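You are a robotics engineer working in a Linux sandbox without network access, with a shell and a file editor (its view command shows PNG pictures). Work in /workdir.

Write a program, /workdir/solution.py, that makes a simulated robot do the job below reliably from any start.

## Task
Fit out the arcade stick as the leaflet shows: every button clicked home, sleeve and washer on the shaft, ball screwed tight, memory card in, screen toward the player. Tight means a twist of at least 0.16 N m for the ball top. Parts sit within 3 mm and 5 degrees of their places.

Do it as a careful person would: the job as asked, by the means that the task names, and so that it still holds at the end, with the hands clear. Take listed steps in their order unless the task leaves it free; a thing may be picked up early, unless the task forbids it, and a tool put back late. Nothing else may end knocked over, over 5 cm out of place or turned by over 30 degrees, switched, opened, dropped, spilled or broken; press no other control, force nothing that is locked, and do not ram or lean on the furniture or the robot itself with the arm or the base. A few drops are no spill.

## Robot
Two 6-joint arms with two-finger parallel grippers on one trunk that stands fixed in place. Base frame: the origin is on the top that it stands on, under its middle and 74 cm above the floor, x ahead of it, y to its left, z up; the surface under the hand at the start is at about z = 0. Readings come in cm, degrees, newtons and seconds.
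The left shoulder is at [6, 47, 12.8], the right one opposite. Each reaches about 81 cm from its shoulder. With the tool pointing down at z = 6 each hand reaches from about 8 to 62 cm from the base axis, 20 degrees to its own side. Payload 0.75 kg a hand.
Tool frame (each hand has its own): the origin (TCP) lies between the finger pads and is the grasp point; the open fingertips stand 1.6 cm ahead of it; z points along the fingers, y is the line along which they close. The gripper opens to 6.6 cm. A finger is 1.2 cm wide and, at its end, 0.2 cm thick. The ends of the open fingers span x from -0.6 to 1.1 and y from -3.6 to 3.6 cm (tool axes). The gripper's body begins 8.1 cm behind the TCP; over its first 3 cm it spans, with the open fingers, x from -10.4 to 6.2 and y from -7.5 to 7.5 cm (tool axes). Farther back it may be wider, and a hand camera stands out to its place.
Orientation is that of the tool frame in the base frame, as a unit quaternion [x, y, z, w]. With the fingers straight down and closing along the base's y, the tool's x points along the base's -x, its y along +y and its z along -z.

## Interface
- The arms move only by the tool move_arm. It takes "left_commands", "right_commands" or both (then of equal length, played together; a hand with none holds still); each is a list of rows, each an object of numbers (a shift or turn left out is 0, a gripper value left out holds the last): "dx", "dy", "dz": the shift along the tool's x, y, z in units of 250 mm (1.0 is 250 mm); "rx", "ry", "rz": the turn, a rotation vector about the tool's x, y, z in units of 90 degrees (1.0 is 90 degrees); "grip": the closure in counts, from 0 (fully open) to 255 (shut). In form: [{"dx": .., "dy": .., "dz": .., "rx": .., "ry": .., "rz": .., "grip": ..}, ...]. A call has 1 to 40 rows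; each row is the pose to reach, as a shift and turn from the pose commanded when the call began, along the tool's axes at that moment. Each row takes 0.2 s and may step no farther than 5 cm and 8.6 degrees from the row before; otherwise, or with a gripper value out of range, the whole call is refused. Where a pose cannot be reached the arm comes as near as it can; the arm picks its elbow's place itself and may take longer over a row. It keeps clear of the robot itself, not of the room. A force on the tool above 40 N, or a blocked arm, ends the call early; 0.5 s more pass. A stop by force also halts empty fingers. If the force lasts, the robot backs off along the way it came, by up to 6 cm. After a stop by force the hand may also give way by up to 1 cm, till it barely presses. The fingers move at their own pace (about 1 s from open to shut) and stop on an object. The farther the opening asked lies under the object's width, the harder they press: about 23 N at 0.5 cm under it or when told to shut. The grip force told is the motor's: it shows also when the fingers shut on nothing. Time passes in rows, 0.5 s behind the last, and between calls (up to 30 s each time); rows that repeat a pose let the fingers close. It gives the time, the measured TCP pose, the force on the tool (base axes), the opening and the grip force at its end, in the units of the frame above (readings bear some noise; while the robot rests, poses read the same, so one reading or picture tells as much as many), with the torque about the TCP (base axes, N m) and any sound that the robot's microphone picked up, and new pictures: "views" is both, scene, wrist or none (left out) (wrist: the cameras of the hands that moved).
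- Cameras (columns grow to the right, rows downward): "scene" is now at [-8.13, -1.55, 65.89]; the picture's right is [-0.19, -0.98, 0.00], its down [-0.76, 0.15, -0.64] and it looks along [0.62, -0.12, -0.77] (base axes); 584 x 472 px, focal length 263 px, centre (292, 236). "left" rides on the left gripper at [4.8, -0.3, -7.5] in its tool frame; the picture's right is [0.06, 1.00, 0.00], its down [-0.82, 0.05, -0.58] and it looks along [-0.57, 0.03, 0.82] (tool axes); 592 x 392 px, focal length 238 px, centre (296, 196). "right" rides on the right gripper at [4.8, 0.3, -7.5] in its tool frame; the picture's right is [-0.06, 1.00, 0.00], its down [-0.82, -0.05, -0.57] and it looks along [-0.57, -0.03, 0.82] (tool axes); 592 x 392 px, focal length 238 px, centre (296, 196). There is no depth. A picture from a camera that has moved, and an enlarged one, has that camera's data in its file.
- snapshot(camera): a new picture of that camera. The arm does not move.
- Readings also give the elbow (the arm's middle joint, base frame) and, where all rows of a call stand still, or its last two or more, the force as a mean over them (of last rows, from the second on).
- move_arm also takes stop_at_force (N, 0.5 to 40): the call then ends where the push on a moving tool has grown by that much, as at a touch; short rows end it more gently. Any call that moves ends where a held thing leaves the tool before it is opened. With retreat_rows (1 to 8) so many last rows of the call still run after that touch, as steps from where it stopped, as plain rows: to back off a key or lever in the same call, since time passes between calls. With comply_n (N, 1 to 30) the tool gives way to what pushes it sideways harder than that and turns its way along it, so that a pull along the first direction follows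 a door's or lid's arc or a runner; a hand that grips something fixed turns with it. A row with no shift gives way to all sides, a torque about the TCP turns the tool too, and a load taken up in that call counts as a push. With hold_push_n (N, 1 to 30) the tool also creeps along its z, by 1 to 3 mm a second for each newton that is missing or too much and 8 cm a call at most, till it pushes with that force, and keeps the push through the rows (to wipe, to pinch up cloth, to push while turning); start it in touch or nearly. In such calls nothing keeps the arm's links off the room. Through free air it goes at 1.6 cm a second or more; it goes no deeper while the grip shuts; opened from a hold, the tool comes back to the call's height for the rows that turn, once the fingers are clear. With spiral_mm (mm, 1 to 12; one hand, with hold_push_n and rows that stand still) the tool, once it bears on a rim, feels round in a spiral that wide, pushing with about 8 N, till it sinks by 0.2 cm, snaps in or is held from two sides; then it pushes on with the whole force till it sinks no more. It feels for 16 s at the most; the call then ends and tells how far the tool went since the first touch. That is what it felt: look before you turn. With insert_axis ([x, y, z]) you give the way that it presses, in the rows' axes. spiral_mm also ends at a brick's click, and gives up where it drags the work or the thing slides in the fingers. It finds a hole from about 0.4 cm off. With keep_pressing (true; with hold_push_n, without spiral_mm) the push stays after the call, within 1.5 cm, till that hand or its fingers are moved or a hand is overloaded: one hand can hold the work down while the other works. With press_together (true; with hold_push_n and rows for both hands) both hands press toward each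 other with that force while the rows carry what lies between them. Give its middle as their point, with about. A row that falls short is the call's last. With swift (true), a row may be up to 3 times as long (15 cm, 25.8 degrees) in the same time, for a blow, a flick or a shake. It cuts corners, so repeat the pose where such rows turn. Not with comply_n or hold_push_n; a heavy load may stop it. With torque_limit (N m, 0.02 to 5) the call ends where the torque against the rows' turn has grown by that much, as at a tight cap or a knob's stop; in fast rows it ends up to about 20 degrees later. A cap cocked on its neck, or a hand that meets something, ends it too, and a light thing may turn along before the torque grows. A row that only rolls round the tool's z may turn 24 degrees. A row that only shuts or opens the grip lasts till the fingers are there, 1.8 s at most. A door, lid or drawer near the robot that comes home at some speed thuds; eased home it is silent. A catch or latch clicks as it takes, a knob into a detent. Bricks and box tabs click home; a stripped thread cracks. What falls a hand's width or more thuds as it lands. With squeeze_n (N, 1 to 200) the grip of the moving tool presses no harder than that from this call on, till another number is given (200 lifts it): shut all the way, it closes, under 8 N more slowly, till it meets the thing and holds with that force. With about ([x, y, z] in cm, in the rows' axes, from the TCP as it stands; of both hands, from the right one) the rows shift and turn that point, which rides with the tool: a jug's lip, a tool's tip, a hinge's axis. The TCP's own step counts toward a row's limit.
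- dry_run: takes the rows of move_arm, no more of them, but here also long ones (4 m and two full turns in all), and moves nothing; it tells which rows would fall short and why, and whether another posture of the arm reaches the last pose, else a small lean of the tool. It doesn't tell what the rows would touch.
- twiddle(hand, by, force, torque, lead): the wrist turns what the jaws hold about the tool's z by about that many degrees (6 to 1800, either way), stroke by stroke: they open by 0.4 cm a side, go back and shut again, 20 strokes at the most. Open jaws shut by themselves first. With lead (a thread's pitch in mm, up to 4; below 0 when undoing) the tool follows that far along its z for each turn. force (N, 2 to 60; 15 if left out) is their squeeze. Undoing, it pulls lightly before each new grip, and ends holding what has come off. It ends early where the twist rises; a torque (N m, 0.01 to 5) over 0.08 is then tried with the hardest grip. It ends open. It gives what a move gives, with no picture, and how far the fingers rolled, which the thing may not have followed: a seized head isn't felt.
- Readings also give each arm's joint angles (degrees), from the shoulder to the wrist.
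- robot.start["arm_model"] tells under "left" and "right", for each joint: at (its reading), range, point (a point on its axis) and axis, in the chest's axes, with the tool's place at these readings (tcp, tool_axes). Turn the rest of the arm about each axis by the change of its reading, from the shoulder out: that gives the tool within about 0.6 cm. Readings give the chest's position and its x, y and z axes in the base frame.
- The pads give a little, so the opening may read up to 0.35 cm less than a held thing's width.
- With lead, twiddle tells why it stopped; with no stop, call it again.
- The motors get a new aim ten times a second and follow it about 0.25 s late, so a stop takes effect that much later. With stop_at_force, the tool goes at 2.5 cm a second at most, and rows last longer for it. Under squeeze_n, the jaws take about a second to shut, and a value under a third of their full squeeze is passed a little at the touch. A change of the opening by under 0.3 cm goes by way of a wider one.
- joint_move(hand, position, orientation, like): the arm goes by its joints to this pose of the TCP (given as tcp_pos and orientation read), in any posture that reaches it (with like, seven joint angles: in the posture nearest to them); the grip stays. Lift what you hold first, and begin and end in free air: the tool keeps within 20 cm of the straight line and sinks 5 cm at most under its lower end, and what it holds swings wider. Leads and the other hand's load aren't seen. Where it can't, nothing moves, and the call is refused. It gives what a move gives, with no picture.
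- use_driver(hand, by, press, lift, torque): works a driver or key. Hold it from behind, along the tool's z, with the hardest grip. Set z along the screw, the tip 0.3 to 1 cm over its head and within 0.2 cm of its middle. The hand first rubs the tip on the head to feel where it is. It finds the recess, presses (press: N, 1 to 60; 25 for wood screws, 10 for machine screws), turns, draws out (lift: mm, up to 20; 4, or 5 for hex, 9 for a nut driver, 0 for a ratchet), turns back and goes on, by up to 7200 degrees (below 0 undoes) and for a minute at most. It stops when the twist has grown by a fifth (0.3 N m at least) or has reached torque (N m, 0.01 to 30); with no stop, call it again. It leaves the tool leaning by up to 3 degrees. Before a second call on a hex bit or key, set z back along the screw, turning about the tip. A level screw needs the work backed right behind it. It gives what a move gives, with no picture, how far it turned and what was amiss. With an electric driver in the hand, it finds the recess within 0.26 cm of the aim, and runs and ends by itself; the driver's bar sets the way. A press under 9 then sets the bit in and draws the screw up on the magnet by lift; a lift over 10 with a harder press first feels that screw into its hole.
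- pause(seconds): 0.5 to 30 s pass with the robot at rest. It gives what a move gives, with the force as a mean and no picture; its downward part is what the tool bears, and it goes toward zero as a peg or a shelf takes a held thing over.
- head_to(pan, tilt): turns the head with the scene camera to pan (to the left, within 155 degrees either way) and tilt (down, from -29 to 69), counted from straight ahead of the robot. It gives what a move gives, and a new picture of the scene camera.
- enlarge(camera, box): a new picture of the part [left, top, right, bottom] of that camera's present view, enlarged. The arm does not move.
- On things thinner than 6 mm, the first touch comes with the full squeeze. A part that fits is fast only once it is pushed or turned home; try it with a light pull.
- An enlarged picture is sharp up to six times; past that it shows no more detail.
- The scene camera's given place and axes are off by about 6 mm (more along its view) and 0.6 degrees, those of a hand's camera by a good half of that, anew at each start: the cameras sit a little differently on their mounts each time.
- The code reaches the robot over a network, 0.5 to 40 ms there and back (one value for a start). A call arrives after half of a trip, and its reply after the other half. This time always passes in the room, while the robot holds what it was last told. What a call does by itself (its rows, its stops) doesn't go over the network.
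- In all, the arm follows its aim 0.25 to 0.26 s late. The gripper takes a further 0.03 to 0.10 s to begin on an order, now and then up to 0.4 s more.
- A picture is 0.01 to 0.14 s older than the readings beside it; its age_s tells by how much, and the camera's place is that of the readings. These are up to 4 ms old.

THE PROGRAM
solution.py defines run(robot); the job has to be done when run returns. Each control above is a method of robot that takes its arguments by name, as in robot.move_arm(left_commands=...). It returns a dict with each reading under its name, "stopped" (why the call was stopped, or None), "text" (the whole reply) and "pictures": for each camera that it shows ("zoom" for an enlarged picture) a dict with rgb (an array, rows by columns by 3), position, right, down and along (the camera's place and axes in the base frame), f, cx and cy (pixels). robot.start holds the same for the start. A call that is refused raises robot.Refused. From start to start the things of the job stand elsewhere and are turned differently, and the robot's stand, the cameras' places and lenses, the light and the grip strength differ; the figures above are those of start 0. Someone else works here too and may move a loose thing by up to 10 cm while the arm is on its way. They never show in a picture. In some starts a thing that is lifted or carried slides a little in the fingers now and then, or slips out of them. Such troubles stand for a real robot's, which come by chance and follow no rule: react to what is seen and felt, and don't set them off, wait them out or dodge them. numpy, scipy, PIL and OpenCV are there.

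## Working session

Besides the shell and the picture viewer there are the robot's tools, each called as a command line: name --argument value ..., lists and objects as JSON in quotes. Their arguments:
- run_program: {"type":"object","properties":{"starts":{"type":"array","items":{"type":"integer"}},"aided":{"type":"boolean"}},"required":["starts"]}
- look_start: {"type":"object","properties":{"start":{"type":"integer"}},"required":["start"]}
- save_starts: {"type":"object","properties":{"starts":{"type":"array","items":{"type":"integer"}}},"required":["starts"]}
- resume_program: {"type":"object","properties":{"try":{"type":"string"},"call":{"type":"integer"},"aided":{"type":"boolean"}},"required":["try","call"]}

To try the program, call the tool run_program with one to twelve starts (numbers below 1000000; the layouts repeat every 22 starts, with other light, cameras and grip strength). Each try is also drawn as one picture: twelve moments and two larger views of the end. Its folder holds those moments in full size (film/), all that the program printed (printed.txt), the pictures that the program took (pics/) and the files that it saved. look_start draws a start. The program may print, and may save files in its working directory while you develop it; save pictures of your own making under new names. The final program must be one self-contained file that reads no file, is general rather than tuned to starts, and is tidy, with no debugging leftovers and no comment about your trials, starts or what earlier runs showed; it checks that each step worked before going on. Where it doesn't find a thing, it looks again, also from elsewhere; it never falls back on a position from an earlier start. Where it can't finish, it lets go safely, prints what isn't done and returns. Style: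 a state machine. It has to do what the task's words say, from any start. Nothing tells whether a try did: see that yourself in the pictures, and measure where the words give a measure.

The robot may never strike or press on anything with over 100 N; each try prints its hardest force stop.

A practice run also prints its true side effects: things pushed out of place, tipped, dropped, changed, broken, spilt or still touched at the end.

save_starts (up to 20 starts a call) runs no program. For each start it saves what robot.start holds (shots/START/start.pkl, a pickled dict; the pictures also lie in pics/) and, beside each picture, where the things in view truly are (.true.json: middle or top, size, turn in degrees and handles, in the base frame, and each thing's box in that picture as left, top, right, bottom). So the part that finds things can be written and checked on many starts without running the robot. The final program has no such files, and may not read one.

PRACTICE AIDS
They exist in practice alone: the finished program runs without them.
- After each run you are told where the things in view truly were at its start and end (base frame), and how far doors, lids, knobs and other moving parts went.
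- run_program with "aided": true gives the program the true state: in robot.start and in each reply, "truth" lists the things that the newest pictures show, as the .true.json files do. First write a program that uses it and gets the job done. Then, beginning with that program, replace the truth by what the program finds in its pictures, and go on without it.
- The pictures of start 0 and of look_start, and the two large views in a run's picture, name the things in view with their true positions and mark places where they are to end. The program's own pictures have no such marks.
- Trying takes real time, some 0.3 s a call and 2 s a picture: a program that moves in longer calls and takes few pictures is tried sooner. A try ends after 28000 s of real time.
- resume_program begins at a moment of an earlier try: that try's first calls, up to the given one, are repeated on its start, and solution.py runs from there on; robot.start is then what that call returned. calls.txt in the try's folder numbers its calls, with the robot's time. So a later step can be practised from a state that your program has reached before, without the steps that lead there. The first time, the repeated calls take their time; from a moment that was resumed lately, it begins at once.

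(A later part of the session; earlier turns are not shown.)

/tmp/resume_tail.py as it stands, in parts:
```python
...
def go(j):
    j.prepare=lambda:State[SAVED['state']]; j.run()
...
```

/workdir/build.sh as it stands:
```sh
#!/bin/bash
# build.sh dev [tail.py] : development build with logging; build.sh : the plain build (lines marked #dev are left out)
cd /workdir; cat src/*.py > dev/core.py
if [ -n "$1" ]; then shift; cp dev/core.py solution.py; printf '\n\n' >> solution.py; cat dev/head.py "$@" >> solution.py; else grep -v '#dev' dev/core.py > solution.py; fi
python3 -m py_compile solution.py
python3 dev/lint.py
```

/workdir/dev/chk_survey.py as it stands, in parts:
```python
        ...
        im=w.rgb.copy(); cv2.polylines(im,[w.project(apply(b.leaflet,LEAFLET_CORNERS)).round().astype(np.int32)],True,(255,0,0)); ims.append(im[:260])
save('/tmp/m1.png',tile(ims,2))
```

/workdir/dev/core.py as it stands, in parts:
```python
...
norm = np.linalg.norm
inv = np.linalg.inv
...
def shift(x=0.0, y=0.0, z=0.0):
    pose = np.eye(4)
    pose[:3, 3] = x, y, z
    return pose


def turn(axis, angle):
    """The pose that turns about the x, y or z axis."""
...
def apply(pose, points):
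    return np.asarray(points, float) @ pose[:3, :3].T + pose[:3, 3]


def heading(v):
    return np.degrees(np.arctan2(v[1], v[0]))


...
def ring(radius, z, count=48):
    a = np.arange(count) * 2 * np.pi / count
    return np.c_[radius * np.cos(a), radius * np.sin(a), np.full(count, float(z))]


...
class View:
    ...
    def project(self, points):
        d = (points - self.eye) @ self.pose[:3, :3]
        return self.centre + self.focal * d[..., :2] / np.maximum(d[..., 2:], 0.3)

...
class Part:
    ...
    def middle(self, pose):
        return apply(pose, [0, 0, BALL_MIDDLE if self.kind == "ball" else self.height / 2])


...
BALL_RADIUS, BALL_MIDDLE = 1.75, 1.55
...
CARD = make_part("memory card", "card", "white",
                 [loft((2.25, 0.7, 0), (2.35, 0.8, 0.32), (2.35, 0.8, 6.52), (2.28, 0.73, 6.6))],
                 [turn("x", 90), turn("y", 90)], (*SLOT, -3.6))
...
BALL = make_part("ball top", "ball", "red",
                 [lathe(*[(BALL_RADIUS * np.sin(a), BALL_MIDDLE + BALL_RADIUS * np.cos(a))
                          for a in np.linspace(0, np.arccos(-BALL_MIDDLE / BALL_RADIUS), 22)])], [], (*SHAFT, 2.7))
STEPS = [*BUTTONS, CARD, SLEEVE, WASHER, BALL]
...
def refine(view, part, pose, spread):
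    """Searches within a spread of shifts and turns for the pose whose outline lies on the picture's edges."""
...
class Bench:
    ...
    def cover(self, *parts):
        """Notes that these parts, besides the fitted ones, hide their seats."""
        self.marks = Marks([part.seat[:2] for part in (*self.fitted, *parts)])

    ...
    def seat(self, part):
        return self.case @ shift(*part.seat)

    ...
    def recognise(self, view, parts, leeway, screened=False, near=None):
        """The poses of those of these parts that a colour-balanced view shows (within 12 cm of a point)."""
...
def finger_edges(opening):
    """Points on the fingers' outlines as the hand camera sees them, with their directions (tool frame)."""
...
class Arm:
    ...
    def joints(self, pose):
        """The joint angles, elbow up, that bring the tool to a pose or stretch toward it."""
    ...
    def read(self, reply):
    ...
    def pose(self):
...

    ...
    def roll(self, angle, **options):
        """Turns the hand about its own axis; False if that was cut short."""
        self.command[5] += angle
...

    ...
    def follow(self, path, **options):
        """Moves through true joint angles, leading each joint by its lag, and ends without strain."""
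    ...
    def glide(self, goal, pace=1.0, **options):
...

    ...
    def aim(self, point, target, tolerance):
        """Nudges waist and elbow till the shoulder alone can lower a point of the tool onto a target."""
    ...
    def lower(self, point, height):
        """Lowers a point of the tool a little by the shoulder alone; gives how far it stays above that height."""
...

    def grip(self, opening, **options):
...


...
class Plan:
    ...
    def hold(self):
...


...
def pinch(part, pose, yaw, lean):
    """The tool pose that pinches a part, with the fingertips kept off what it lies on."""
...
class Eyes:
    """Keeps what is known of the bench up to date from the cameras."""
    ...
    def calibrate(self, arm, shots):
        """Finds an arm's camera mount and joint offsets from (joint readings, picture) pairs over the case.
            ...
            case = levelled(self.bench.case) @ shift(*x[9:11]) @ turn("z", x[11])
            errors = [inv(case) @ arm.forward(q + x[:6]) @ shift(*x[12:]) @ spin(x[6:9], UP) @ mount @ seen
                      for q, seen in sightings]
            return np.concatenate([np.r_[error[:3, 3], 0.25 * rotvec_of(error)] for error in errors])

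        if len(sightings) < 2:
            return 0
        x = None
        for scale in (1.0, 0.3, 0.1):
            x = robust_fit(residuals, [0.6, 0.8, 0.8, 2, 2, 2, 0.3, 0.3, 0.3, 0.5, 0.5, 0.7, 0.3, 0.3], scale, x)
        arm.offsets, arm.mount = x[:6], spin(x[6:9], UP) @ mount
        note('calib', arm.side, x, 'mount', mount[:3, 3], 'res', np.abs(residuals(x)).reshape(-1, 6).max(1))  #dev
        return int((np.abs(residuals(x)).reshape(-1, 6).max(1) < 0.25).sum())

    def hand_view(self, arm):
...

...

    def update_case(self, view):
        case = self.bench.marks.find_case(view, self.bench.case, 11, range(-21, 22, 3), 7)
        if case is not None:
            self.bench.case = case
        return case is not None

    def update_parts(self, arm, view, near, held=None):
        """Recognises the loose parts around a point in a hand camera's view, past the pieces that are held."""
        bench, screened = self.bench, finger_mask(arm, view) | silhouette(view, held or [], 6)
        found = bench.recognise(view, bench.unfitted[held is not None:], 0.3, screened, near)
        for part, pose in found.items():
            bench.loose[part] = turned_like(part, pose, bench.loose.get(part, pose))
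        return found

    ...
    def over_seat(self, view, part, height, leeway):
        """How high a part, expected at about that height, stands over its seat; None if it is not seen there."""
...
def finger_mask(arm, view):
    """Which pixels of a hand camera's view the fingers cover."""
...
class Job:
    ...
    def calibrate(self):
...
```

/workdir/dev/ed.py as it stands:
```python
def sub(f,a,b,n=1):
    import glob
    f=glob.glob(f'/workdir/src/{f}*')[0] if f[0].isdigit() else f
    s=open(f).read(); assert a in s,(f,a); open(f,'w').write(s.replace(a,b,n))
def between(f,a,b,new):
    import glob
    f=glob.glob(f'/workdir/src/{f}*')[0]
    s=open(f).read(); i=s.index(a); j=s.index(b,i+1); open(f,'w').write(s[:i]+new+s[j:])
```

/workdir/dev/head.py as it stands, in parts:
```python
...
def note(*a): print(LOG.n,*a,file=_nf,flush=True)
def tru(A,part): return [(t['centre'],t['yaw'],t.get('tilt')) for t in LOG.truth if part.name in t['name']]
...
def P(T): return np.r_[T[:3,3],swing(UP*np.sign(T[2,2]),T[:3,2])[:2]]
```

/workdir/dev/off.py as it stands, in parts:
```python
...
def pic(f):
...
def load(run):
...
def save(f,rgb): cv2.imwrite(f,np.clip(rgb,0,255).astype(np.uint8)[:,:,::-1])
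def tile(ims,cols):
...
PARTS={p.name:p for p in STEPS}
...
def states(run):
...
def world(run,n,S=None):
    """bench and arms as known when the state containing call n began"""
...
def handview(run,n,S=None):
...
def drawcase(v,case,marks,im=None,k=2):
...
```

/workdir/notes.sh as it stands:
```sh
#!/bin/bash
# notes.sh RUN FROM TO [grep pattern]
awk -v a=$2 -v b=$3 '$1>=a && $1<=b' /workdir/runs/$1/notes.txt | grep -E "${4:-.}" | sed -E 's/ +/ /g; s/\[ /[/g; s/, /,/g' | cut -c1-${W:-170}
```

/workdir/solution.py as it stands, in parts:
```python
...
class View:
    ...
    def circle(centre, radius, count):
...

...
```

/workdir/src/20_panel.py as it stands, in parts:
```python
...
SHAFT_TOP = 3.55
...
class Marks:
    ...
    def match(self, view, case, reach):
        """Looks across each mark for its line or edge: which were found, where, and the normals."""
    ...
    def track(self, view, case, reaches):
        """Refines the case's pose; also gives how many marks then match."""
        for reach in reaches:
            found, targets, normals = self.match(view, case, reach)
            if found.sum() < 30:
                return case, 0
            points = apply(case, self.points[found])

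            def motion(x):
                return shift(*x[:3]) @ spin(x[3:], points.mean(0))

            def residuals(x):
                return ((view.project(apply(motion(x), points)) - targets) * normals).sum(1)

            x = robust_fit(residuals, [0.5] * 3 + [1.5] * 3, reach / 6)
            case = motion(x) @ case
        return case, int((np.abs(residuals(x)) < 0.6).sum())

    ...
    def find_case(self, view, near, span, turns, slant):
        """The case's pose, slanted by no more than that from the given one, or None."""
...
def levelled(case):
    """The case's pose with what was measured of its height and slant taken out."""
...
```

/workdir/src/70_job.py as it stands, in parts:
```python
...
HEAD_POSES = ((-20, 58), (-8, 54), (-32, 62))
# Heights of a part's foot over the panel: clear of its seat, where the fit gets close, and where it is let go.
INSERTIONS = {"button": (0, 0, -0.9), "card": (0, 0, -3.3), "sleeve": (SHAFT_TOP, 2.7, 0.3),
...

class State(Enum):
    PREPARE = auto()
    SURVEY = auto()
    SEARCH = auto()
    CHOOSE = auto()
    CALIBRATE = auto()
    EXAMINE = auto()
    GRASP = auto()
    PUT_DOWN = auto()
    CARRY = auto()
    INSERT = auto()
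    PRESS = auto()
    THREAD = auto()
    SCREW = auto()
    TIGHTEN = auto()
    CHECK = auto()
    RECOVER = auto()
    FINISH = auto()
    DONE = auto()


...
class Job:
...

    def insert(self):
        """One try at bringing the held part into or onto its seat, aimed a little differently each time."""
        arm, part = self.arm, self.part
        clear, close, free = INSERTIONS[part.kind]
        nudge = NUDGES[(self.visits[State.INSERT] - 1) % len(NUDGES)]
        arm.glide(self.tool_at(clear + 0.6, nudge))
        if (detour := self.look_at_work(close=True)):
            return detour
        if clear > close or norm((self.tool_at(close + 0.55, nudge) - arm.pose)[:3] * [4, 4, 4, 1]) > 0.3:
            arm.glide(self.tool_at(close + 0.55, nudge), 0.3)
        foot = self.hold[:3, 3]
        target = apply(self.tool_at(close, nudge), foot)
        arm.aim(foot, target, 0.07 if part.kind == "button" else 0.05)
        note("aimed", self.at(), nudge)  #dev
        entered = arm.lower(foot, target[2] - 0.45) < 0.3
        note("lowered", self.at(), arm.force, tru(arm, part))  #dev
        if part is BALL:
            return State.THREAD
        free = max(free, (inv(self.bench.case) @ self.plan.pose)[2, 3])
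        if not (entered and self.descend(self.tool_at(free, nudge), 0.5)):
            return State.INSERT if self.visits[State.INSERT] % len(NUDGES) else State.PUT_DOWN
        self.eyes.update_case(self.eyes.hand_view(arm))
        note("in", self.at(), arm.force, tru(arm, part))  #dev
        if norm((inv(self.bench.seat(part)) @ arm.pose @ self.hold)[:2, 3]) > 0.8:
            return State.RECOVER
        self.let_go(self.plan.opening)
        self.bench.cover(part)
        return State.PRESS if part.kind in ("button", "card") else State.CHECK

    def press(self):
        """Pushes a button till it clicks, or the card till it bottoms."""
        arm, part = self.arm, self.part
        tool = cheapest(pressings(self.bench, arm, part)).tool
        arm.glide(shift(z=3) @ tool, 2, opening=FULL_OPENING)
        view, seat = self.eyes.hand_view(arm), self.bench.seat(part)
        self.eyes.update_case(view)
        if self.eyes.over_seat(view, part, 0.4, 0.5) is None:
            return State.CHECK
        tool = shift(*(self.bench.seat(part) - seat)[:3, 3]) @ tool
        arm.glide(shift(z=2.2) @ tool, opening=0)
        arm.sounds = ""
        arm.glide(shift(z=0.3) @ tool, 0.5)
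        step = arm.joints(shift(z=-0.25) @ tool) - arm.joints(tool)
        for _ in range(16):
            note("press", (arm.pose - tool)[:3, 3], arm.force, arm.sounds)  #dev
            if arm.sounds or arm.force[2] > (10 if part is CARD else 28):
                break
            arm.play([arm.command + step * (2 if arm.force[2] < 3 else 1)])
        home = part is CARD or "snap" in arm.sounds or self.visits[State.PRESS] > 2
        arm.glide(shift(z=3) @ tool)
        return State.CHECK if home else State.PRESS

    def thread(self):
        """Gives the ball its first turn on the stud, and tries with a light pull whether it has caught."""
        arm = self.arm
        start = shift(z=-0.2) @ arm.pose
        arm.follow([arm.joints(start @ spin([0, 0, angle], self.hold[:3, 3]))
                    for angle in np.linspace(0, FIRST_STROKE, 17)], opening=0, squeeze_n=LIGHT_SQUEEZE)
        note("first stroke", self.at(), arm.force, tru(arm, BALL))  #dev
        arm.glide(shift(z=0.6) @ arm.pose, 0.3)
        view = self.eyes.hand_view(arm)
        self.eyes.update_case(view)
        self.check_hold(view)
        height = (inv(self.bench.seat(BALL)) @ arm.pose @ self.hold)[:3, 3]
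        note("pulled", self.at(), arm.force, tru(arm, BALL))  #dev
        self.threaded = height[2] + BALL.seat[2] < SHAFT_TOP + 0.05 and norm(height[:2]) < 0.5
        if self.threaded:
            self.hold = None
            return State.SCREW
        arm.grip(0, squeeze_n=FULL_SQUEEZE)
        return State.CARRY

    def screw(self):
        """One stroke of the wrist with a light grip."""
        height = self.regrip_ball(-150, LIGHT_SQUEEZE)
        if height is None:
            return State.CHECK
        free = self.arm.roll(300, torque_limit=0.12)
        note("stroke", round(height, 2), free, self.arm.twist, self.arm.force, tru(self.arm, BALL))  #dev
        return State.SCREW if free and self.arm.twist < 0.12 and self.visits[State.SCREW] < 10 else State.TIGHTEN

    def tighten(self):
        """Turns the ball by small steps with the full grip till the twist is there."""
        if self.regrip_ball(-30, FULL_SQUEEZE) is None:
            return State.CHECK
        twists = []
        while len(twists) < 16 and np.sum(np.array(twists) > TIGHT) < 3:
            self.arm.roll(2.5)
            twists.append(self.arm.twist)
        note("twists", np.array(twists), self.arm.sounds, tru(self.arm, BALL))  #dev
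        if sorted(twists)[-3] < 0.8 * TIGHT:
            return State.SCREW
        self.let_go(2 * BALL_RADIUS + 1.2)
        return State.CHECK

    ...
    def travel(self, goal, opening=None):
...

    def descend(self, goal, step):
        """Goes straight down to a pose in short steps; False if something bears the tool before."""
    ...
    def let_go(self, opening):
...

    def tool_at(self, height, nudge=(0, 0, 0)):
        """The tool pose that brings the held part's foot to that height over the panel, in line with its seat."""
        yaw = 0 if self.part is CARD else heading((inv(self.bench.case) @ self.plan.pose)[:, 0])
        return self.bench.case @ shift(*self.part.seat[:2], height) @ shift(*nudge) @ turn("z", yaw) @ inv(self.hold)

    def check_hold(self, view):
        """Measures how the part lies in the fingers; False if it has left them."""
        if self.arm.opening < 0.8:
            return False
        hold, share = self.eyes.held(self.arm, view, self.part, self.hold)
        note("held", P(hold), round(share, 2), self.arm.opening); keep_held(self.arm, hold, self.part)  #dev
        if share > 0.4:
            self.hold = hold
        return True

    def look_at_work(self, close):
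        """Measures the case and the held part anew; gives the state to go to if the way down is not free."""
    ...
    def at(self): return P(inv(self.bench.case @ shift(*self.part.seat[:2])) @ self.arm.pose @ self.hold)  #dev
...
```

```bash
cd /workdir && cat > dev/chk_case2.py <<'E'
from off import *
rng=np.random.default_rng(1); C=Counter(); t0=time.time()
for run in sys.argv[1:]:
  S=states(run)
  for f in sorted(glob.glob(f'runs/{run}/my/*right.png'))[1:]:
    n=int(os.path.basename(f)[:4]); v,b,A,s=handview(run,n,S)
    if s['state'] not in('INSERT','CARRY','PRESS','CHECK','THREAD'): continue
    c=b.marks.find_case(v,b.case,11,range(-21,22,3),7); k0=b.marks.count
    near=levelled(c)@shift(*apply(turn('z',rng.uniform(0,360)),[rng.uniform(2,10),0,0]))@turn('z',rng.uniform(-18,18))
    o=b.marks.find_case(v,near,11,range(-21,22,3),7)
    r='none' if o is None else 'ok' if norm((o-c)[:3,3])<.1 else 'wrong'; C[r]+=1
    if r!='ok': print(run,n,s['state'],s['part'],r,k0,b.marks.count,'' if o is None else P(inv(c)@o))
print(C,(time.time()-t0)/2/sum(C.values()))
E
(./py dev/chk_case2.py 024_start5 024_start1 > /tmp/o1 &  sleep 1; ./py dev/chk_case2.py 024_start3 024_start7 > /tmp/o2; wait); cat /tmp/o1 /tmp/o2 | cut -c1-120
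cat > dev/chk_calib.py <<'E'
from off import *
for run in sys.argv[1:]:
  S=states(run); L={n:r for n,_,_,r in load('runs/'+run)}
  for s in [s for s in S if s['state']=='CALIBRATE'][:4]:
    fs=[f for f in sorted(glob.glob(f"runs/{run}/my/*{s['side']}.png")) if int(os.path.basename(f)[:4])>s['n']][:3]
    _,b,arms=world(run,s['n']+1,S); A=arms[s['side']]; A.sounds=''; shots=[]
    for f in fs: A.read(L[int(os.path.basename(f)[:4])-1]); shots.append((A.q,pic(f)))
    print(run,Eyes(None,b).calibrate(A,shots))
E
./py dev/chk_calib.py 024_start7 024_start1 024_start3 | sed 's/  */ /g'
```

```text
024_start5 214 CARRY pink button none 113 0 
024_start5 216 INSERT pink button none 104 0 
024_start5 264 INSERT orange button none 96 0 
024_start1 231 CARRY pink button none 121 0 
024_start1 233 INSERT pink button none 111 0 
024_start1 241 INSERT pink button none 100 0 
024_start1 265 CARRY orange button none 131 0 
024_start1 272 INSERT orange button none 107 0 
024_start1 321 INSERT memory card none 205 0 
Counter({'ok': 121, 'none': 9}) 0.23718331410334662
024_start3 210 INSERT pink button none 111 0 
024_start3 217 INSERT pink button none 91 0 
024_start3 250 INSERT orange button none 104 0 
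024_start3 263 CHECK orange button none 173 0 
024_start3 340 INSERT memory card none 85 0 
024_start7 211 CARRY pink button none 123 0 
024_start7 213 INSERT pink button none 105 0 
024_start7 246 INSERT orange button none 111 0 
024_start7 263 INSERT orange button none 104 0 
024_start7 276 CHECK orange button wrong 190 141 [-0.   -0.02  0.27 -1.53  0.15]
024_start7 294 INSERT memory card wrong 218 79 [ 1.55 12.95  0.39  0.93  1.2 ]
024_start7 320 CHECK memory card none 219 0 
Counter({'ok': 99, 'none': 10, 'wrong': 2}) 0.23148821388278995
calib right [-0.41 0.27 -0.01 1.51 0.94 -0.41 -0.13 0.01 -0.01 -0.06 -0.47 -0.05 0.06 0.01] mount [ 4.33 0.2 -7.14] res [0.02 0.01 0.05]
024_start7 3
calib left [ 0.87 -0.02 0.25 -2.19 1.96 -1.06 0.1 0.01 -0.02 0.44 -0.42 0.01 0.07 0.01] mount [ 4.78 -0.15 -7.74] res [0.47 0.47 0.52]
024_start7 0
calib left [ 0.84 0.02 0.22 -2.42 1.96 -1.17 0.1 0.05 -0.03 0.31 -0.45 0.03 0.08 0.01] mount [ 4.78 -0.15 -7.75] res [0.38 0.41 0.42]
024_start7 0
calib left [ 0.83 0.02 0.28 -1.78 1.75 -1.15 0.08 -0. -0.03 0.45 -0.39 0.03 0.07 0.03] mount [ 4.78 -0.15 -7.76] res [0.58 0.58 0.61]
024_start7 0
calib right [-0.29 0.44 -0.36 0.74 1.19 0.29 0.17 0.17 0.01 0.4 -0.66 -0.03 0.04 -0.12] mount [ 4.15 0.19 -6.75] res [0.11 0.05 0.05]
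024_start1 3
calib left [ 0.53 -0.05 0.11 -2.15 1.11 -1.62 0.06 -0.08 -0.04 0.2 -0.21 -0.13 0.05 -0.03] mount [ 4.78 -0.26 -7.25] res [0.06 0.01 0.01]
024_start1 3
calib left [ 0.52 -0.04 0.12 -2.08 1.12 -1.65 0.09 -0.05 -0.04 0.21 -0.2 -0.14 0.02 -0.04] mount [ 4.79 -0.25 -7.26] res [0.08 0.01 0.01]
024_start1 3
calib right [-0.15 -0.04 0.02 0.99 0.24 -2.46 0.03 0.15 -0.06 -0.31 -0.28 -0.29 0.13 0.03] mount [ 4.61 0.02 -6.83] res [0.09 0.02 0.04]
024_start3 3
calib left [ 0.23 0.13 -0.09 -0.42 0.53 2.43 0.06 -0.02 0.05 -0.24 -0.43 0.4 -0.01 -0.05] mount [ 4.34 -0.12 -6.81] res [0.1 0.03 0.03]
024_start3 3
calib left [ 0.21 0.14 -0.09 -0.4 0.54 2.38 0.07 0. 0.05 -0.25 -0.42 0.42 -0.02 -0.03] mount [ 4.34 -0.12 -6.81] res [0.05 0.03 0.02]
024_start3 3
```

```bash
cd /workdir && rm -f /tmp/m?.png; cat > /tmp/a.py <<'E'
from off import *
run='024_start7'; S=states(run); ims=[]
for n in (342,344,346):
    v,b,A,s=handview(run,n,S)
    c=b.marks.find_case(v,b.case,11,range(-21,22,3),12)
    print(P(c),heading(c[:,0]),b.marks.count,v.focal,A.given_mount[:3,3],A.mount[:3,3],A.joints(v.pose@inv(A.mount)))
    im=drawcase(v,c,b.marks,k=1.4); w=replace(v,pose=A.mount)
    for q in w.project(finger_edges(6.6)[0][::2]): cv2.circle(im,tuple(np.round(q*1.4).astype(int)),1,(0,255,255),-1)
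    ims.append(im)
save('/tmp/m1.png',tile(ims,2))
E
./py /tmp/a.py
```

```text
[ 27.65 -13.48   5.13   0.42  -2.02] -90.76416372317411 437 237.5 [ 4.79 -0.35 -7.58] [ 4.77 -0.12 -7.74] [-67.65  35.89  49.23   0.15  95.05  34.49]
[ 27.73 -13.46   5.23   0.35  -2.06] -90.79681949545164 452 237.5 [ 4.79 -0.35 -7.58] [ 4.77 -0.12 -7.74] [-69.84  35.32  50.41  -0.17  94.35   0.12]
[ 27.76 -13.44   5.34   0.31  -2.18] -90.83512744929111 397 237.5 [ 4.79 -0.35 -7.58] [ 4.77 -0.12 -7.74] [-72.49  34.64  51.14  -0.09  94.2  -34.45]
```

View /tmp/m1.png

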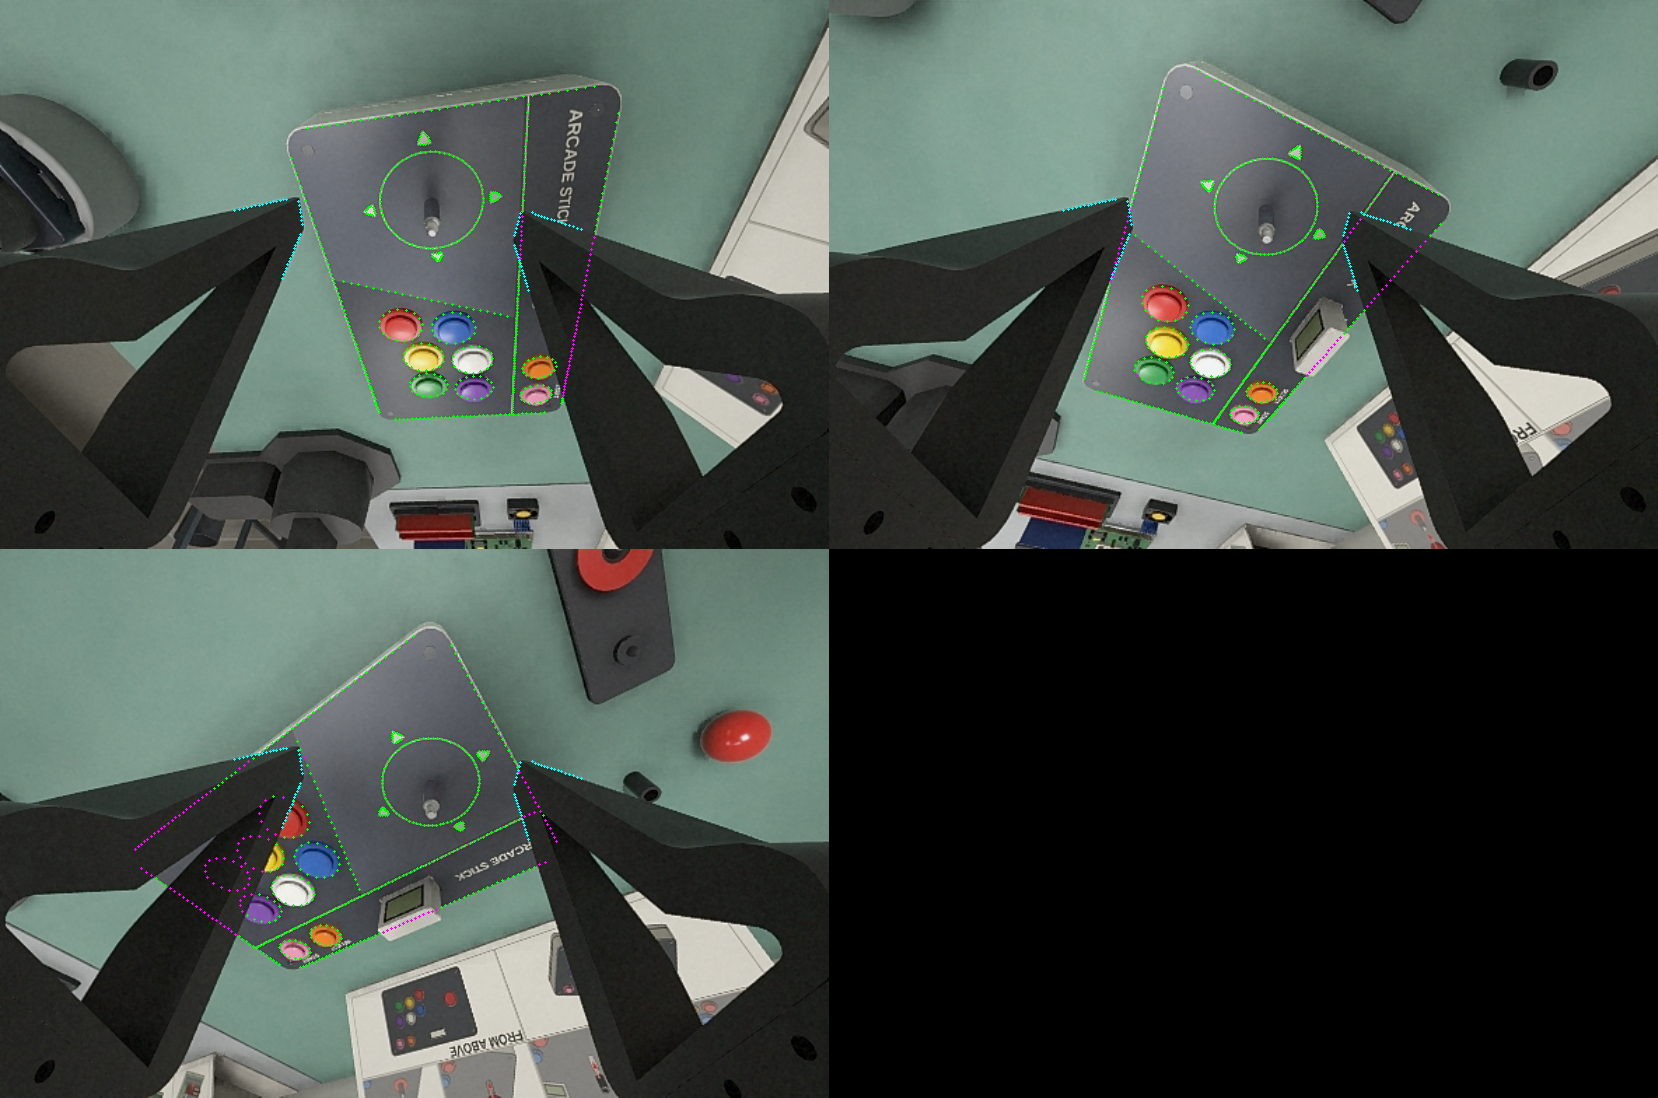

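```bash
cd /workdir && cat > /tmp/e.py <<'E'
from ed import *
sub('60','[0.6, 0.8, 0.8, 2, 2, 2, 0.3, 0.3, 0.3, 0.5, 0.5, 0.7, 0.3, 0.3], scale, x)','[2, 2.5, 2.5, 7, 7, 7, 0.7, 0.7, 0.7, 1.5, 1.5, 2, 1, 1], scale, x)')
sub('60','for scale in (1.0, 0.3, 0.1):','for scale in (0.5, 0.2, 0.1):')
E
./py /tmp/e.py; ./py dev/chk_calib.py 024_start7 024_start1 024_start3 024_start5| sed 's/  */ /g'; cat > /tmp/a.py <<'E'
from off import *
for r in ('024_start7','024_start1','024_start3','024_start5'):
  last=None
  for n,_,_,x in load('runs/'+r):
    for t in x.get('truth',[]):
        if 'case' in t['name'] and (t['centre'],t['yaw'])!=last: last=(t['centre'],t['yaw']); print(r,n,last)
E
./py /tmp/a.py
```

```text
calib right [-0.48 0.29 -0.04 1.56 1.03 -0.49 -0.17 -0.04 -0. -0.02 -0.49 -0.05 0.08 0.01] mount [ 4.33 0.2 -7.14] res [0.02 0.01 0.03]
024_start7 3
calib left [ 1.56 -0.03 0.13 -3.8 2.7 -0.59 0.29 0.16 -0.01 0.22 -0.8 0.07 0.08 0. ] mount [ 4.78 -0.15 -7.74] res [0.04 0.04 0.03]
024_start7 3
calib left [ 1.38 -0.01 0.09 -3.8 2.54 -0.97 0.23 0.22 -0.01 0.17 -0.8 0.23 0.08 -0.03] mount [ 4.78 -0.15 -7.75] res [0.01 0.02 0.02]
024_start7 3
calib left [ 1.65 0.02 0.05 -3.87 2.69 -0.76 0.19 0.14 -0.01 0.23 -0.93 0.25 0.07 -0.03] mount [ 4.78 -0.15 -7.76] res [0.01 0.02 0.02]
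024_start7 3
calib right [-0.4 0.3 -0.2 0.97 1.26 0.15 0.39 0.29 0. 0.49 -0.79 -0.04 0.05 -0.08] mount [ 4.15 0.19 -6.75] res [0.02 0.02 0.02]
024_start1 3
calib left [ 0.59 -0.03 0.08 -2.23 1.25 -1.65 0.05 -0.22 -0.02 0.14 -0.23 -0.07 0.08 -0.05] mount [ 4.78 -0.26 -7.25] res [0.02 0.02 0.01]
024_start1 3
calib left [ 0.59 -0.02 0.08 -2.17 1.28 -1.71 0.1 -0.2 -0.02 0.14 -0.23 -0.06 0.05 -0.07] mount [ 4.79 -0.25 -7.26] res [0.04 0.03 0.01]
024_start1 3
calib right [-0.29 -0.03 -0.01 1.18 0.18 -2.78 0.15 0.31 -0.03 -0.37 -0.28 -0.2 0.1 0.05] mount [ 4.61 0.02 -6.83] res [0.02 0.02 0.02]
024_start3 3
calib left [ 0.36 0.15 -0.15 -0.49 0.81 2.76 0.07 -0.2 0.03 -0.39 -0.47 0.26 0.04 -0.05] mount [ 4.34 -0.12 -6.81] res [0.04 0.03 0.02]
024_start3 3
calib left [ 0.28 0.16 -0.15 -0.44 0.76 2.58 0.07 -0.13 0.03 -0.36 -0.47 0.36 0.03 -0.04] mount [ 4.34 -0.12 -6.81] res [0.01 0.03 0.02]
024_start3 3
calib right [-0.25 0.3 -0.3 1.46 0.19 -0.57 0.06 -0.25 -0.01 -0.03 -0.27 -0.05 0.03 0.01] mount [ 4.59 0.01 -7.35] res [0.02 0.02 0.01]
024_start5 3
calib left [-0.21 0.1 0.06 1.98 0.77 1.75 -0.35 -0.09 0.02 -0. 0.08 0.07 0.08 0.03] mount [ 5.02 -0.17 -7.23] res [0.02 0.03 0.02]
024_start5 3
024_start7 0 ([27.9, -13.1, 4.5], -91.0)
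024_start1 0 ([29.2, -13.5, 4.5], -89.0)
024_start3 0 ([27.4, -16.9, 4.5], -93.0)
024_start3 490 ([27.3, -16.9, 4.5], -93.0)
024_start5 0 ([27.8, -13.4, 4.5], -89.0)
024_start5 611 ([27.8, -13.3, 4.5], -89.0)
```

```bash
cd /workdir && for r in 1:398 3:440 5:561; do ./notes.sh 024_start${r%:*} ${r#*:} 999 "aimed|lowered|first|pulled"; echo; done
```

```text
439 aimed [-0.07 0.05 3.62 0.39 -0.14] [0. 0. 0.]
440 lowered [-0.04 0.06 3.31 0.3 -0.38] [-1.8 -4.2 -1. ] [([27.9,-4.7,10.3],-23.0,0)]
441 first stroke [-0.14 0.11 3.07 0.3 0.87] [0.9 2.7 2.9] [([27.9,-4.7,10.2],-130.0,0)]
443 pulled [-0.03 0.13 3.36 0.78 -1.04] [1.1 0.7 4.7] [([27.9,-4.7,10.2],-130.0,0)]

467 aimed [-0.05 0.06 4.25 0.04 0.56] [0. 0. 0.]
468 lowered [-0.07 0.06 3.61 -0.22 -0.05] [-1. -3.3 2.8] [([26.8,-7.7,10.5],145.0,2)]
469 first stroke [-0.09 0.18 3.63 1.72 1.46] [0.1 -0.7 0.2] [([26.8,-7.8,10.6],35.0,3)]
471 pulled [-0.35 0.21 4.26 2.23 -0.14] [2.2 2.9 0.8] [([26.9,-7.8,11.2],35.0,3)]
477 aimed [-0.01 -0. 4.08 0.14 0.07] [0. 0. 0.]
478 lowered [-0.08 0.02 3.62 -0.15 -0.31] [-1.1 -1.5 2.6] [([26.8,-7.7,10.5],145.0,3)]
479 first stroke [-0.04 0.16 3.61 1.67 1.02] [0.2 -0.5 0. ] [([26.8,-7.9,10.6],35.0,2)]
481 pulled [-0.19 0.05 4.29 2.05 -0.65] [-0.2 1.2 -0.3] [([26.8,-7.9,11.2],35.0,2)]
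487 aimed [0.06 0.05 4.16 0.17 0.12] [0.09 0. 0. ]
488 lowered [0.14 0.04 3.46 -0.19 -0.73] [-0.1 1. 3.7] [([26.8,-7.9,10.4],147.0,6)]
489 first stroke [0.2 0.02 3.06 1.23 0.32] [0.7 1. -3.1] [([26.7,-8.0,10.2],43.0,0)]
491 pulled [-0.01 -0.03 3.38 1.47 -1.88] [0.5 3.1 -12.9] [([26.6,-8.1,10.3],43.0,0)]

585 aimed [0.01 0. 4.15 0.18 -0.25] [0. 0. 0.]
586 lowered [0.01 -0.02 3.58 -0.21 -0.76] [-0.7 -3.1 0.8] [([26.2,-4.4,10.5],125.0,2)]
587 first stroke [0.01 -0.15 3.56 -0.51 -1.35] [0. 0.9 0. ] [([26.0,-4.5,10.6],15.0,3)]
589 pulled [0.09 -0.36 4.11 -0.4 -3.09] [-0.1 -1.1 -0.9] [([25.9,-4.5,11.0],15.0,3)]
596 aimed [-0.02 0.08 4.11 -0.31 0.04] [0. 0. 0.]
597 lowered [-0.08 0.06 3.6 -0.58 -0.46] [-0.2 -1.8 0.2] [([26.2,-4.3,10.5],125.0,1)]
598 first stroke [-0.14 0.03 3.59 -0.9 -0.82] [-0.6 0.1 0.3] [([26.1,-4.3,10.5],15.0,2)]
600 pulled [-0.11 -0.2 4.14 -0.38 -2.53] [0.4 -0.2 -1. ] [([26.1,-4.3,11.1],15.0,2)]
609 aimed [0.11 0.02 4.01 -0.37 -0.2 ] [0.09 0. 0. ]
610 lowered [0.09 -0. 3.56 -0.55 -0.57] [0.2 0.9 4.1] [([26.2,-4.5,10.5],125.0,2)]
611 first stroke [0.15 0.27 3.43 -0.66 -1.07] [1.6 2.8 1.9] [([26.4,-4.7,10.5],9.0,3)]
613 pulled [0.34 0.04 4.02 -0.24 -2.85] [0.7 1.8 -0.5] [([26.4,-4.7,10.9],9.0,3)]
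621 aimed [-0.04 0.16 4.19 -0.26 -0.21] [0. 0.09 0. ]
622 lowered [0.01 0.26 3.47 -0.49 -1.06] [-0.9 -2.4 -1.7] [([26.4,-4.4,10.4],119.0,7)]
623 first stroke [0.11 0.27 3.29 -0.85 -1.9 ] [0.2 0.6 2.8] [([26.4,-4.5,10.3],11.0,0)]
625 pulled [0.21 0.06 3.36 -0.33 -3.62] [-0.2 -0.9 -7.7] [([26.4,-4.5,10.3],11.0,0)]
```

```bash
cd /workdir && cat > /tmp/e.py <<'E'
from ed import *
sub('20','''        return case, int((np.abs(residuals(x)) < 0.6).sum())''','''        matched = self.tangents[found][np.abs(residuals(x)) < 0.6]
        return case, min(len(matched), 5 * int((np.abs(matched[:, 1]) > 0.5).sum()))''')
sub('20','also gives how many marks then match."""','also gives how many marks then match, if enough of them run crosswise."""')
between('60','    def update_case','    def update_parts','''    def update_case(self, view):
        """Measures the case's pose anew; False if it is not seen about where it was."""
        case = self.bench.marks.find_case(view, self.bench.case, 3, range(-6, 7, 3), 4)
        if case is None or norm((case - self.bench.case)[:3, 3]) > 3:
            note("case lost", case is None)  #dev
            return False
        self.bench.case = case
        return True

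''')
between('70','# Heights of a part','class State','''# Heights of a part's foot over the panel: clear of its seat, at the seat's mouth, surely in it, and when let go.
INSERTIONS = {"button": (0, 0, -0.15, -0.9), "card": (0, 0, -0.15, -3.3), "sleeve": (SHAFT_TOP, 2.7, 2.48, 0.3),
              "washer": (SHAFT_TOP, 2.6, 2.22, 0.8), "ball": (SHAFT_TOP, SHAFT_TOP, 3.38, 3.38)}
LIGHT_SQUEEZE, FULL_SQUEEZE = 8, 200
AROUND_BALL = 2 * BALL_RADIUS + 1.2
TIGHT = 0.3  # N m as the wrist reads it, which includes its own friction


''')
between('70','    def insert(self)','    def press(self)','''    def insert(self):
        """One try at bringing the held part into or onto its seat."""
        arm, part = self.arm, self.part
        clear, mouth, inside, free = INSERTIONS[part.kind]
        arm.glide(self.tool_at(clear + 0.6))
        if (detour := self.look_at_work(close=True)):
            return detour
        if clear > mouth or norm((self.tool_at(mouth + 0.55) - arm.pose)[:3] * [4, 4, 4, 1]) > 0.3:
            arm.glide(self.tool_at(mouth + 0.55), 0.3)
        foot = self.hold[:3, 3]
        arm.aim(foot, apply(self.tool_at(mouth), foot), 0.07 if part.kind == "button" else 0.05)
        note("aimed", self.at())  #dev
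        arm.lower(foot, apply(self.tool_at(inside - 0.25), foot)[2])
        note("lowered", self.at(), arm.force, tru(arm, part))  #dev
        for radius in (0.08, 0.14, 0.2):
            if self.foot_over_seat()[2] > inside:
                circle = [*ring(radius, 0, 10), *ring(radius, 0, 10)[:2], np.zeros(3)]
                arm.follow([arm.joints(shift(*point) @ self.tool_at(inside - 0.22)) for point in circle])
                note("circled", radius, self.at(), arm.force, tru(arm, part))  #dev
        if self.foot_over_seat()[2] > inside + 0.08:
            return State.INSERT if self.visits[State.INSERT] % 5 else State.PUT_DOWN
        if part is BALL:
            return State.THREAD
        if not self.descend(self.tool_at(max(free, (inv(self.bench.case) @ self.plan.pose)[2, 3])), 0.5):
            return State.INSERT if self.visits[State.INSERT] % 5 else State.PUT_DOWN
        seen = self.eyes.update_case(self.eyes.hand_view(arm))
        note("in", seen, self.at(), arm.force, tru(arm, part))  #dev
        if seen and norm(self.foot_over_seat()[:2]) > 0.8:
            return State.RECOVER
        self.let_go(self.plan.opening)
        self.bench.cover(part)
        return State.PRESS if part.kind in ("button", "card") else State.CHECK

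''')
sub('70','''            if arm.sounds or arm.force[2] > (10 if part is CARD else 28):''','''            if arm.force[2] > (10 if part is CARD or "snap" in arm.sounds else 28):''')
sub('70','''        self.eyes.update_case(view)
        if self.eyes.over_seat(view, part, 0.4, 0.5) is None:''','''        if not self.eyes.update_case(view) or self.eyes.over_seat(view, part, 0.4, 0.5) is None:''')
sub('70','''        height = (inv(self.bench.seat(BALL)) @ arm.pose @ self.hold)[:3, 3]
''','')
sub('70','''self.threaded = height[2] + BALL.seat[2] < SHAFT_TOP + 0.05 and norm(height[:2]) < 0.5''','''self.threaded = self.foot_over_seat()[2] < SHAFT_TOP + 0.05 and norm(self.foot_over_seat()[:2]) < 0.5''')
sub('70','self.let_go(2 * BALL_RADIUS + 1.2)','self.let_go(AROUND_BALL)',5)
between('70','    def tool_at','    def check_hold','''    def regrip_ball(self, roll, squeeze):
        """Lets go of the ball on its stud, turns the wrist to that angle and grips anew; False if it is not there."""
        arm = self.arm
        arm.grip(AROUND_BALL)
        arm.roll(roll - arm.command[5])
        note("free twist", arm.twist)  #dev
        view = self.eyes.hand_view(arm)
        height = self.eyes.over_seat(view, BALL, 0.3, 0.3) if self.eyes.update_case(view) else None
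        if height is None:
            self.let_go(AROUND_BALL)
            return False
        goal = pinch(BALL, self.bench.seat(BALL) @ shift(z=height), heading(-arm.pose[:, 0]), 0)
        if norm((goal - arm.pose)[:2, 3]) > 0.5:
            self.travel(shift(z=3.5) @ goal)
        if norm((goal - arm.pose)[:3, 3] * [1, 1, 0.4]) > 0.12:
            arm.glide(goal)
        arm.grip(0, squeeze_n=squeeze)
        return True

    def tool_at(self, height):
        """The tool pose that brings the held part's foot to that height over the panel, in line with its seat."""
        yaw = 0 if self.part is CARD else heading((inv(self.bench.case) @ self.plan.pose)[:, 0])
        return self.bench.case @ shift(*self.part.seat[:2], height) @ turn("z", yaw) @ inv(self.hold)

    def foot_over_seat(self):
        """Where the held part's foot is: beside its seat's axis, and over the panel."""
        return (inv(self.bench.case @ shift(*self.part.seat[:2])) @ self.arm.pose @ self.hold)[:3, 3]

''')
sub('70','''        height = self.regrip_ball(-150, LIGHT_SQUEEZE)
        if height is None:
''','''        if not self.regrip_ball(-150, LIGHT_SQUEEZE):
''')
sub('70','note("stroke", round(height, 2), free','note("stroke", free')
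sub('70','if self.regrip_ball(-30, FULL_SQUEEZE) is None:','if not self.regrip_ball(-30, FULL_SQUEEZE):')
sub('70','clear, mouth, inside, free = INSERTIONS','clear, mouth, entered, free = INSERTIONS')
s=open('src/70_job.py').read().replace('inside - 0.2','entered - 0.2').replace('> inside','> entered'); open('src/70_job.py','w').write(s)
E
./py /tmp/e.py; ./notes.sh 024_start1 284 300; ./notes.sh 024_start3 263 275;  ./notes.sh 024_start3 0 10 survey; ./notes.sh 024_start3 352 360; ./notes.sh 024_start5 237 250
```

```text
284 over_seat [-0.06 0.03 -0.06 -0.21 -0.38] 1.0
284 check -0.06182922238213395 [([35.5,-20.2,4.6],163.0,0)]
284 == CHOOSE memory card right 364.1
284 == EXAMINE memory card right 364.1
286 locate True True [42.62 -6.13 1.23 67.07 -60.01] 0.42 [([43.6,-5.8,3.3],135.0,0)]
287 screen 1.0 0.85
287 examined 138 [0.67 0.75 -0. ] [([43.6,-5.8,3.3],135.0,0)]
287 == CHOOSE memory card right 367.7
287 == SURVEY memory card right 367.7
294 survey True {'washer': [25.9,5.5,1.8],'ball t': [43.3,1.6,-0.1],'sleeve': [23.0,16.6,-0.0],'memory': [44.3,-5.0,-0.0]}
294 == CHOOSE memory card right 373.9
294 == EXAMINE memory card right 373.9
296 locate True False [43.62 -5.18 -0.04 0. 0. ] 0.62 [([43.6,-5.8,3.3],135.0,0)]
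297 screen 1.0 0.85
297 examined 136 [0. -0. 1.] [([43.6,-5.8,3.3],135.0,0)]
297 == CHOOSE memory card right 383.0
297 choose 2.6 right 0.7 [43.76 -5.03 6.1 7.25 -6.89]
297 == GRASP memory card right 383.0
299 locate True True [43.37 -5.56 -0.15 -0.01 -0.01] 0.89 [([43.6,-5.8,3.3],135.0,0)]
263 over_seat [0.02 0.02 0. -0.21 -0.12] 1.0
263 check 0.0012194846543382987 [([33.2,-24.0,4.6],-34.0,0)]
263 == CHOOSE memory card right 347.3
263 == EXAMINE memory card right 347.3
265 locate True False [15.49 -44.65 -0.64 -0. 0.01] 0.25 [([43.2,16.2,3.3],-34.0,0)]
265 == SURVEY memory card right 354.4
272 survey True {'ball t': [42.4,4.0,-0.1],'washer': [15.4,6.7,1.8],'sleeve': [32.0,2.9,-0.0],'memory': [43.5,15.8,-0.1]}
272 == CHOOSE memory card right 364.4
272 == EXAMINE memory card right 364.4
274 locate True False [43.34 16.66 -0.17 0.03 -0.03] 0.88 [([43.2,16.2,3.3],-34.0,0)]
275 screen 1.0 0.13
275 examined -34 [-0. -0. 1.] [([43.2,16.2,3.3],-34.0,0)]
275 == CHOOSE memory card right 375.1
275 choose 9.1 left 0.0 [43.54 16.51 5.93 -0. -0. ]
7 survey True {'red bu': [50.9,-38.8,-0.0],'yellow': [42.7,-23.2,-0.0],'green ': [20.5,-42.8,-0.0],'ball t': [42.4,4.0,-0.1],'orange': [11.3,-17.9,-0.1],'blue b': [26.7,-
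352 over_seat [0.06 0.02 0.07 -0.31 -0.06] 0.92
352 check 0.06713641544459059 [([33.7,-15.0,5.0],-93.0,0)]
352 == CHOOSE sleeve right 505.6
352 == SURVEY sleeve right 505.6
359 survey True {'ball t': [42.4,4.0,-0.1],'washer': [15.4,6.7,1.8],'sleeve': [32.0,2.9,-0.0]}
359 == CHOOSE sleeve right 511.9
359 choose 0.9 right 0.8 [32.1 3.09 2.69 0. -0. ]
359 == GRASP sleeve right 511.9
237 over_seat [0.01 0.02 -0.04 -0.06 -0.1 ] 0.98
237 check -0.03645604351956111 [([34.2,-23.8,4.6],-112.0,0)]
237 == CHOOSE orange button right 300.0
237 choose 0.1 right 0.0 [25.3 -38.41 2.89 0. -0. ]
237 == GRASP orange button right 300.0
239 locate True False [25.08 -38.54 -0.18 -0.02 -0.05] 0.0 [([17.0,-33.7,1.5],-1.0,0)]
239 == SURVEY orange button right 304.0
246 survey True {'washer': [23.7,10.8,1.9],'ball t': [11.6,2.9,-0.2],'memory': [38.5,10.0,-0.1],'sleeve': [8.9,-17.8,-0.0],'orange': [17.4,-33.5,-0.0]}
246 == CHOOSE orange button right 308.2
246 choose 0.0 right 0.0 [17.54 -33.31 3.04 0. -0. ]
246 == GRASP orange button right 308.2
248 locate True True [17.08 -33.31 -0.18 0.03 -0.03] 0.91 [([17.0,-33.7,1.5],-1.0,0)]
250 locate False True [17.02 -33.29 -0.11 0.03 -0.03] 0.96 [([17.0,-33.7,1.5],-1.0,0)]
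```

```bash
cd /workdir && ./resume.py 024_start5 355 && cat > dev/chk_rec.py <<'E'
from off import *
C=Counter()
for run in sys.argv[1:]:
  S=states(run); L=load('runs/'+run); T={}; TT={}
  for n,_,_,r in L:
    for t in r.get('truth',[]):
        for p in STEPS:
            if p.name in t['name']: T[p]=np.array(t['centre'])
    TT[n]=(dict(T),r)
  for l in open(f'runs/{run}/notes.txt'):
    if ' locate True' not in l: continue
    n=int(l.split()[0]); v,b,A,s=handview(run,n,S); A.opening=TT[n-1][1][A.side+'_grip_width']; part=PARTS[s['part']]
    f=b.recognise(v,b.unfitted,0.3,finger_mask(A,v),b.loose[part][:3,3])
    for p,pose in f.items():
        sc=max(x.score for x,_ in b.sightings if x.part is p); q,sh=refine(v,p,pose,[.2,.2,.25,.01,.01,3]); e=norm(p.middle(q)-TT[n][0][p])
        C[e<1.2]+=1
        if e>1.2 or sh<.6: print(run,n,p.name,'*'*(p is part),'err %.1f score %.2f share %.2f'%(e,sc,sh),p.middle(q).round())
    if part not in f: print(run,n,part.name,'missed',[round(x.score,2) for x,_ in b.sightings if x.part is part])
print(C)
E
(./py dev/chk_rec.py 024_start5 024_start1 > /tmp/o1 &  sleep 1; ./py dev/chk_rec.py 024_start3 024_start7 > /tmp/o2; wait); cat /tmp/o1 /tmp/o2 | cut -c5-120
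```

```text
call 355 CHOOSE washer
start5 239 orange button missed [np.float64(0.42), np.float64(0.33)]
start5 281 memory card * err 0.9 score 1.21 share 0.48 [38. 11.  3.]
start1 49 white button * err 0.3 score 0.86 share 0.53 [ 41. -20.   1.]
start1 286 ball top  err 1.3 score 1.01 share 0.81 [43.  2.  1.]
start1 286 memory card * err 3.2 score 0.92 share 0.42 [45. -4.  1.]
start1 296 memory card missed [np.float64(0.55)]
ter({np.True_: 40, np.False_: 2})
start3 107 sleeve  err 52.2 score 0.92 share 0.20 [ 16. -46.   1.]
start3 107 memory card  err 66.8 score 0.90 share 0.27 [ 16. -45.   3.]
start3 168 pink button  err 0.2 score 1.16 share 0.47 [ 41. -33.   2.]
start3 265 memory card missed [np.float64(0.67)]
start3 274 memory card missed [0.0]
start3 291 sleeve  err 18.7 score 0.81 share 0.38 [44. 17.  1.]
start3 311 memory card missed []
start3 314 sleeve  err 33.4 score 0.82 share 0.22 [-1. -4.  1.]
start7 167 sleeve  err 55.6 score 0.81 share 0.16 [ 15. -43.   1.]
start7 278 memory card missed [0.0]
ter({np.True_: 30, np.False_: 5})
```

resume_program --try "024_start5" --call 355 --aided true

```text
start 5: the program ran to its end; ended at 667 s after 129 calls; force stops 0; side effects: none; picture: runs/026_start5/film.png
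truly, at the start (base frame, cm): arcade stick case middle [27.8, -13.4, 4.5], turned -89.0 degrees; shaft sleeve middle [8.6, -18.0, 1.3], turned -26.0 degrees; dust washer middle [23.5, 10.6, 1.9], turned -94.0 degrees; memory card middle [38.1, 9.7, 3.3], turned -110.0 degrees; large red button middle [13.1, -30.5, 1.5], turned 118.0 degrees; large yellow button middle [29.9, -32.2, 1.5], turned -99.0 degrees; large green button middle [25.8, -46.8, 1.5], turned -52.0 degrees; large blue button middle [53.7, -43.9, 1.5], turned -171.0 degrees; large white button middle [40.0, -36.1, 1.5], turned 150.0 degrees; large purple button middle [13.5, -11.0, 1.5], turned 54.0 degrees; small orange button middle [25.0, -38.8, 1.5], turned 1.0 degrees; small pink button middle [40.8, -17.1, 1.5], turned -130.0 degrees; ball top middle [11.2, 2.7, 1.6], turned -14.0 degrees; leaflet middle [59.2, 53.0, 13.3], turned -90.0 degrees; red scrap tray middle [36.3, 34.0, 1.3], turned -90.0 degrees; new fan middle [23.3, 35.5, 2.8], turned -90.0 degrees
truly, at the end (base frame, cm): arcade stick case middle [27.7, -13.4, 4.5], turned -88.0 degrees; shaft sleeve middle [26.2, -4.6, 6.6], turned -110.0 degrees; dust washer middle [26.2, -4.6, 5.4], turned -110.0 degrees; memory card middle [33.9, -11.0, 5.0], turned -88.0 degrees; large red button middle [23.1, -14.3, 4.6], turned 104.0 degrees; large yellow button middle [24.5, -18.1, 4.6], turned -114.0 degrees; large green button middle [24.7, -21.9, 4.6], turned -19.0 degrees; large blue button middle [27.2, -14.9, 4.6], turned -103.0 degrees; large white button middle [28.6, -18.7, 4.6], turned -172.0 degrees; large purple button middle [28.7, -22.5, 4.6], turned 4.0 degrees; small orange button middle [34.1, -20.0, 4.6],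 turned 1.0 degrees; small pink button middle [34.2, -23.8, 4.6], turned -111.0 degrees; ball top middle [26.3, -4.6, 9.7], turned 111.0 degrees; new fan middle [23.3, 35.5, 2.8], turned -90.0 degrees; fan holder middle [23.3, 35.5, 0.9], turned -90.0 degrees; red scrap tray middle [36.3, 34.0, 1.3], turned -90.0 degrees
The arcade stick is fitted out.
```

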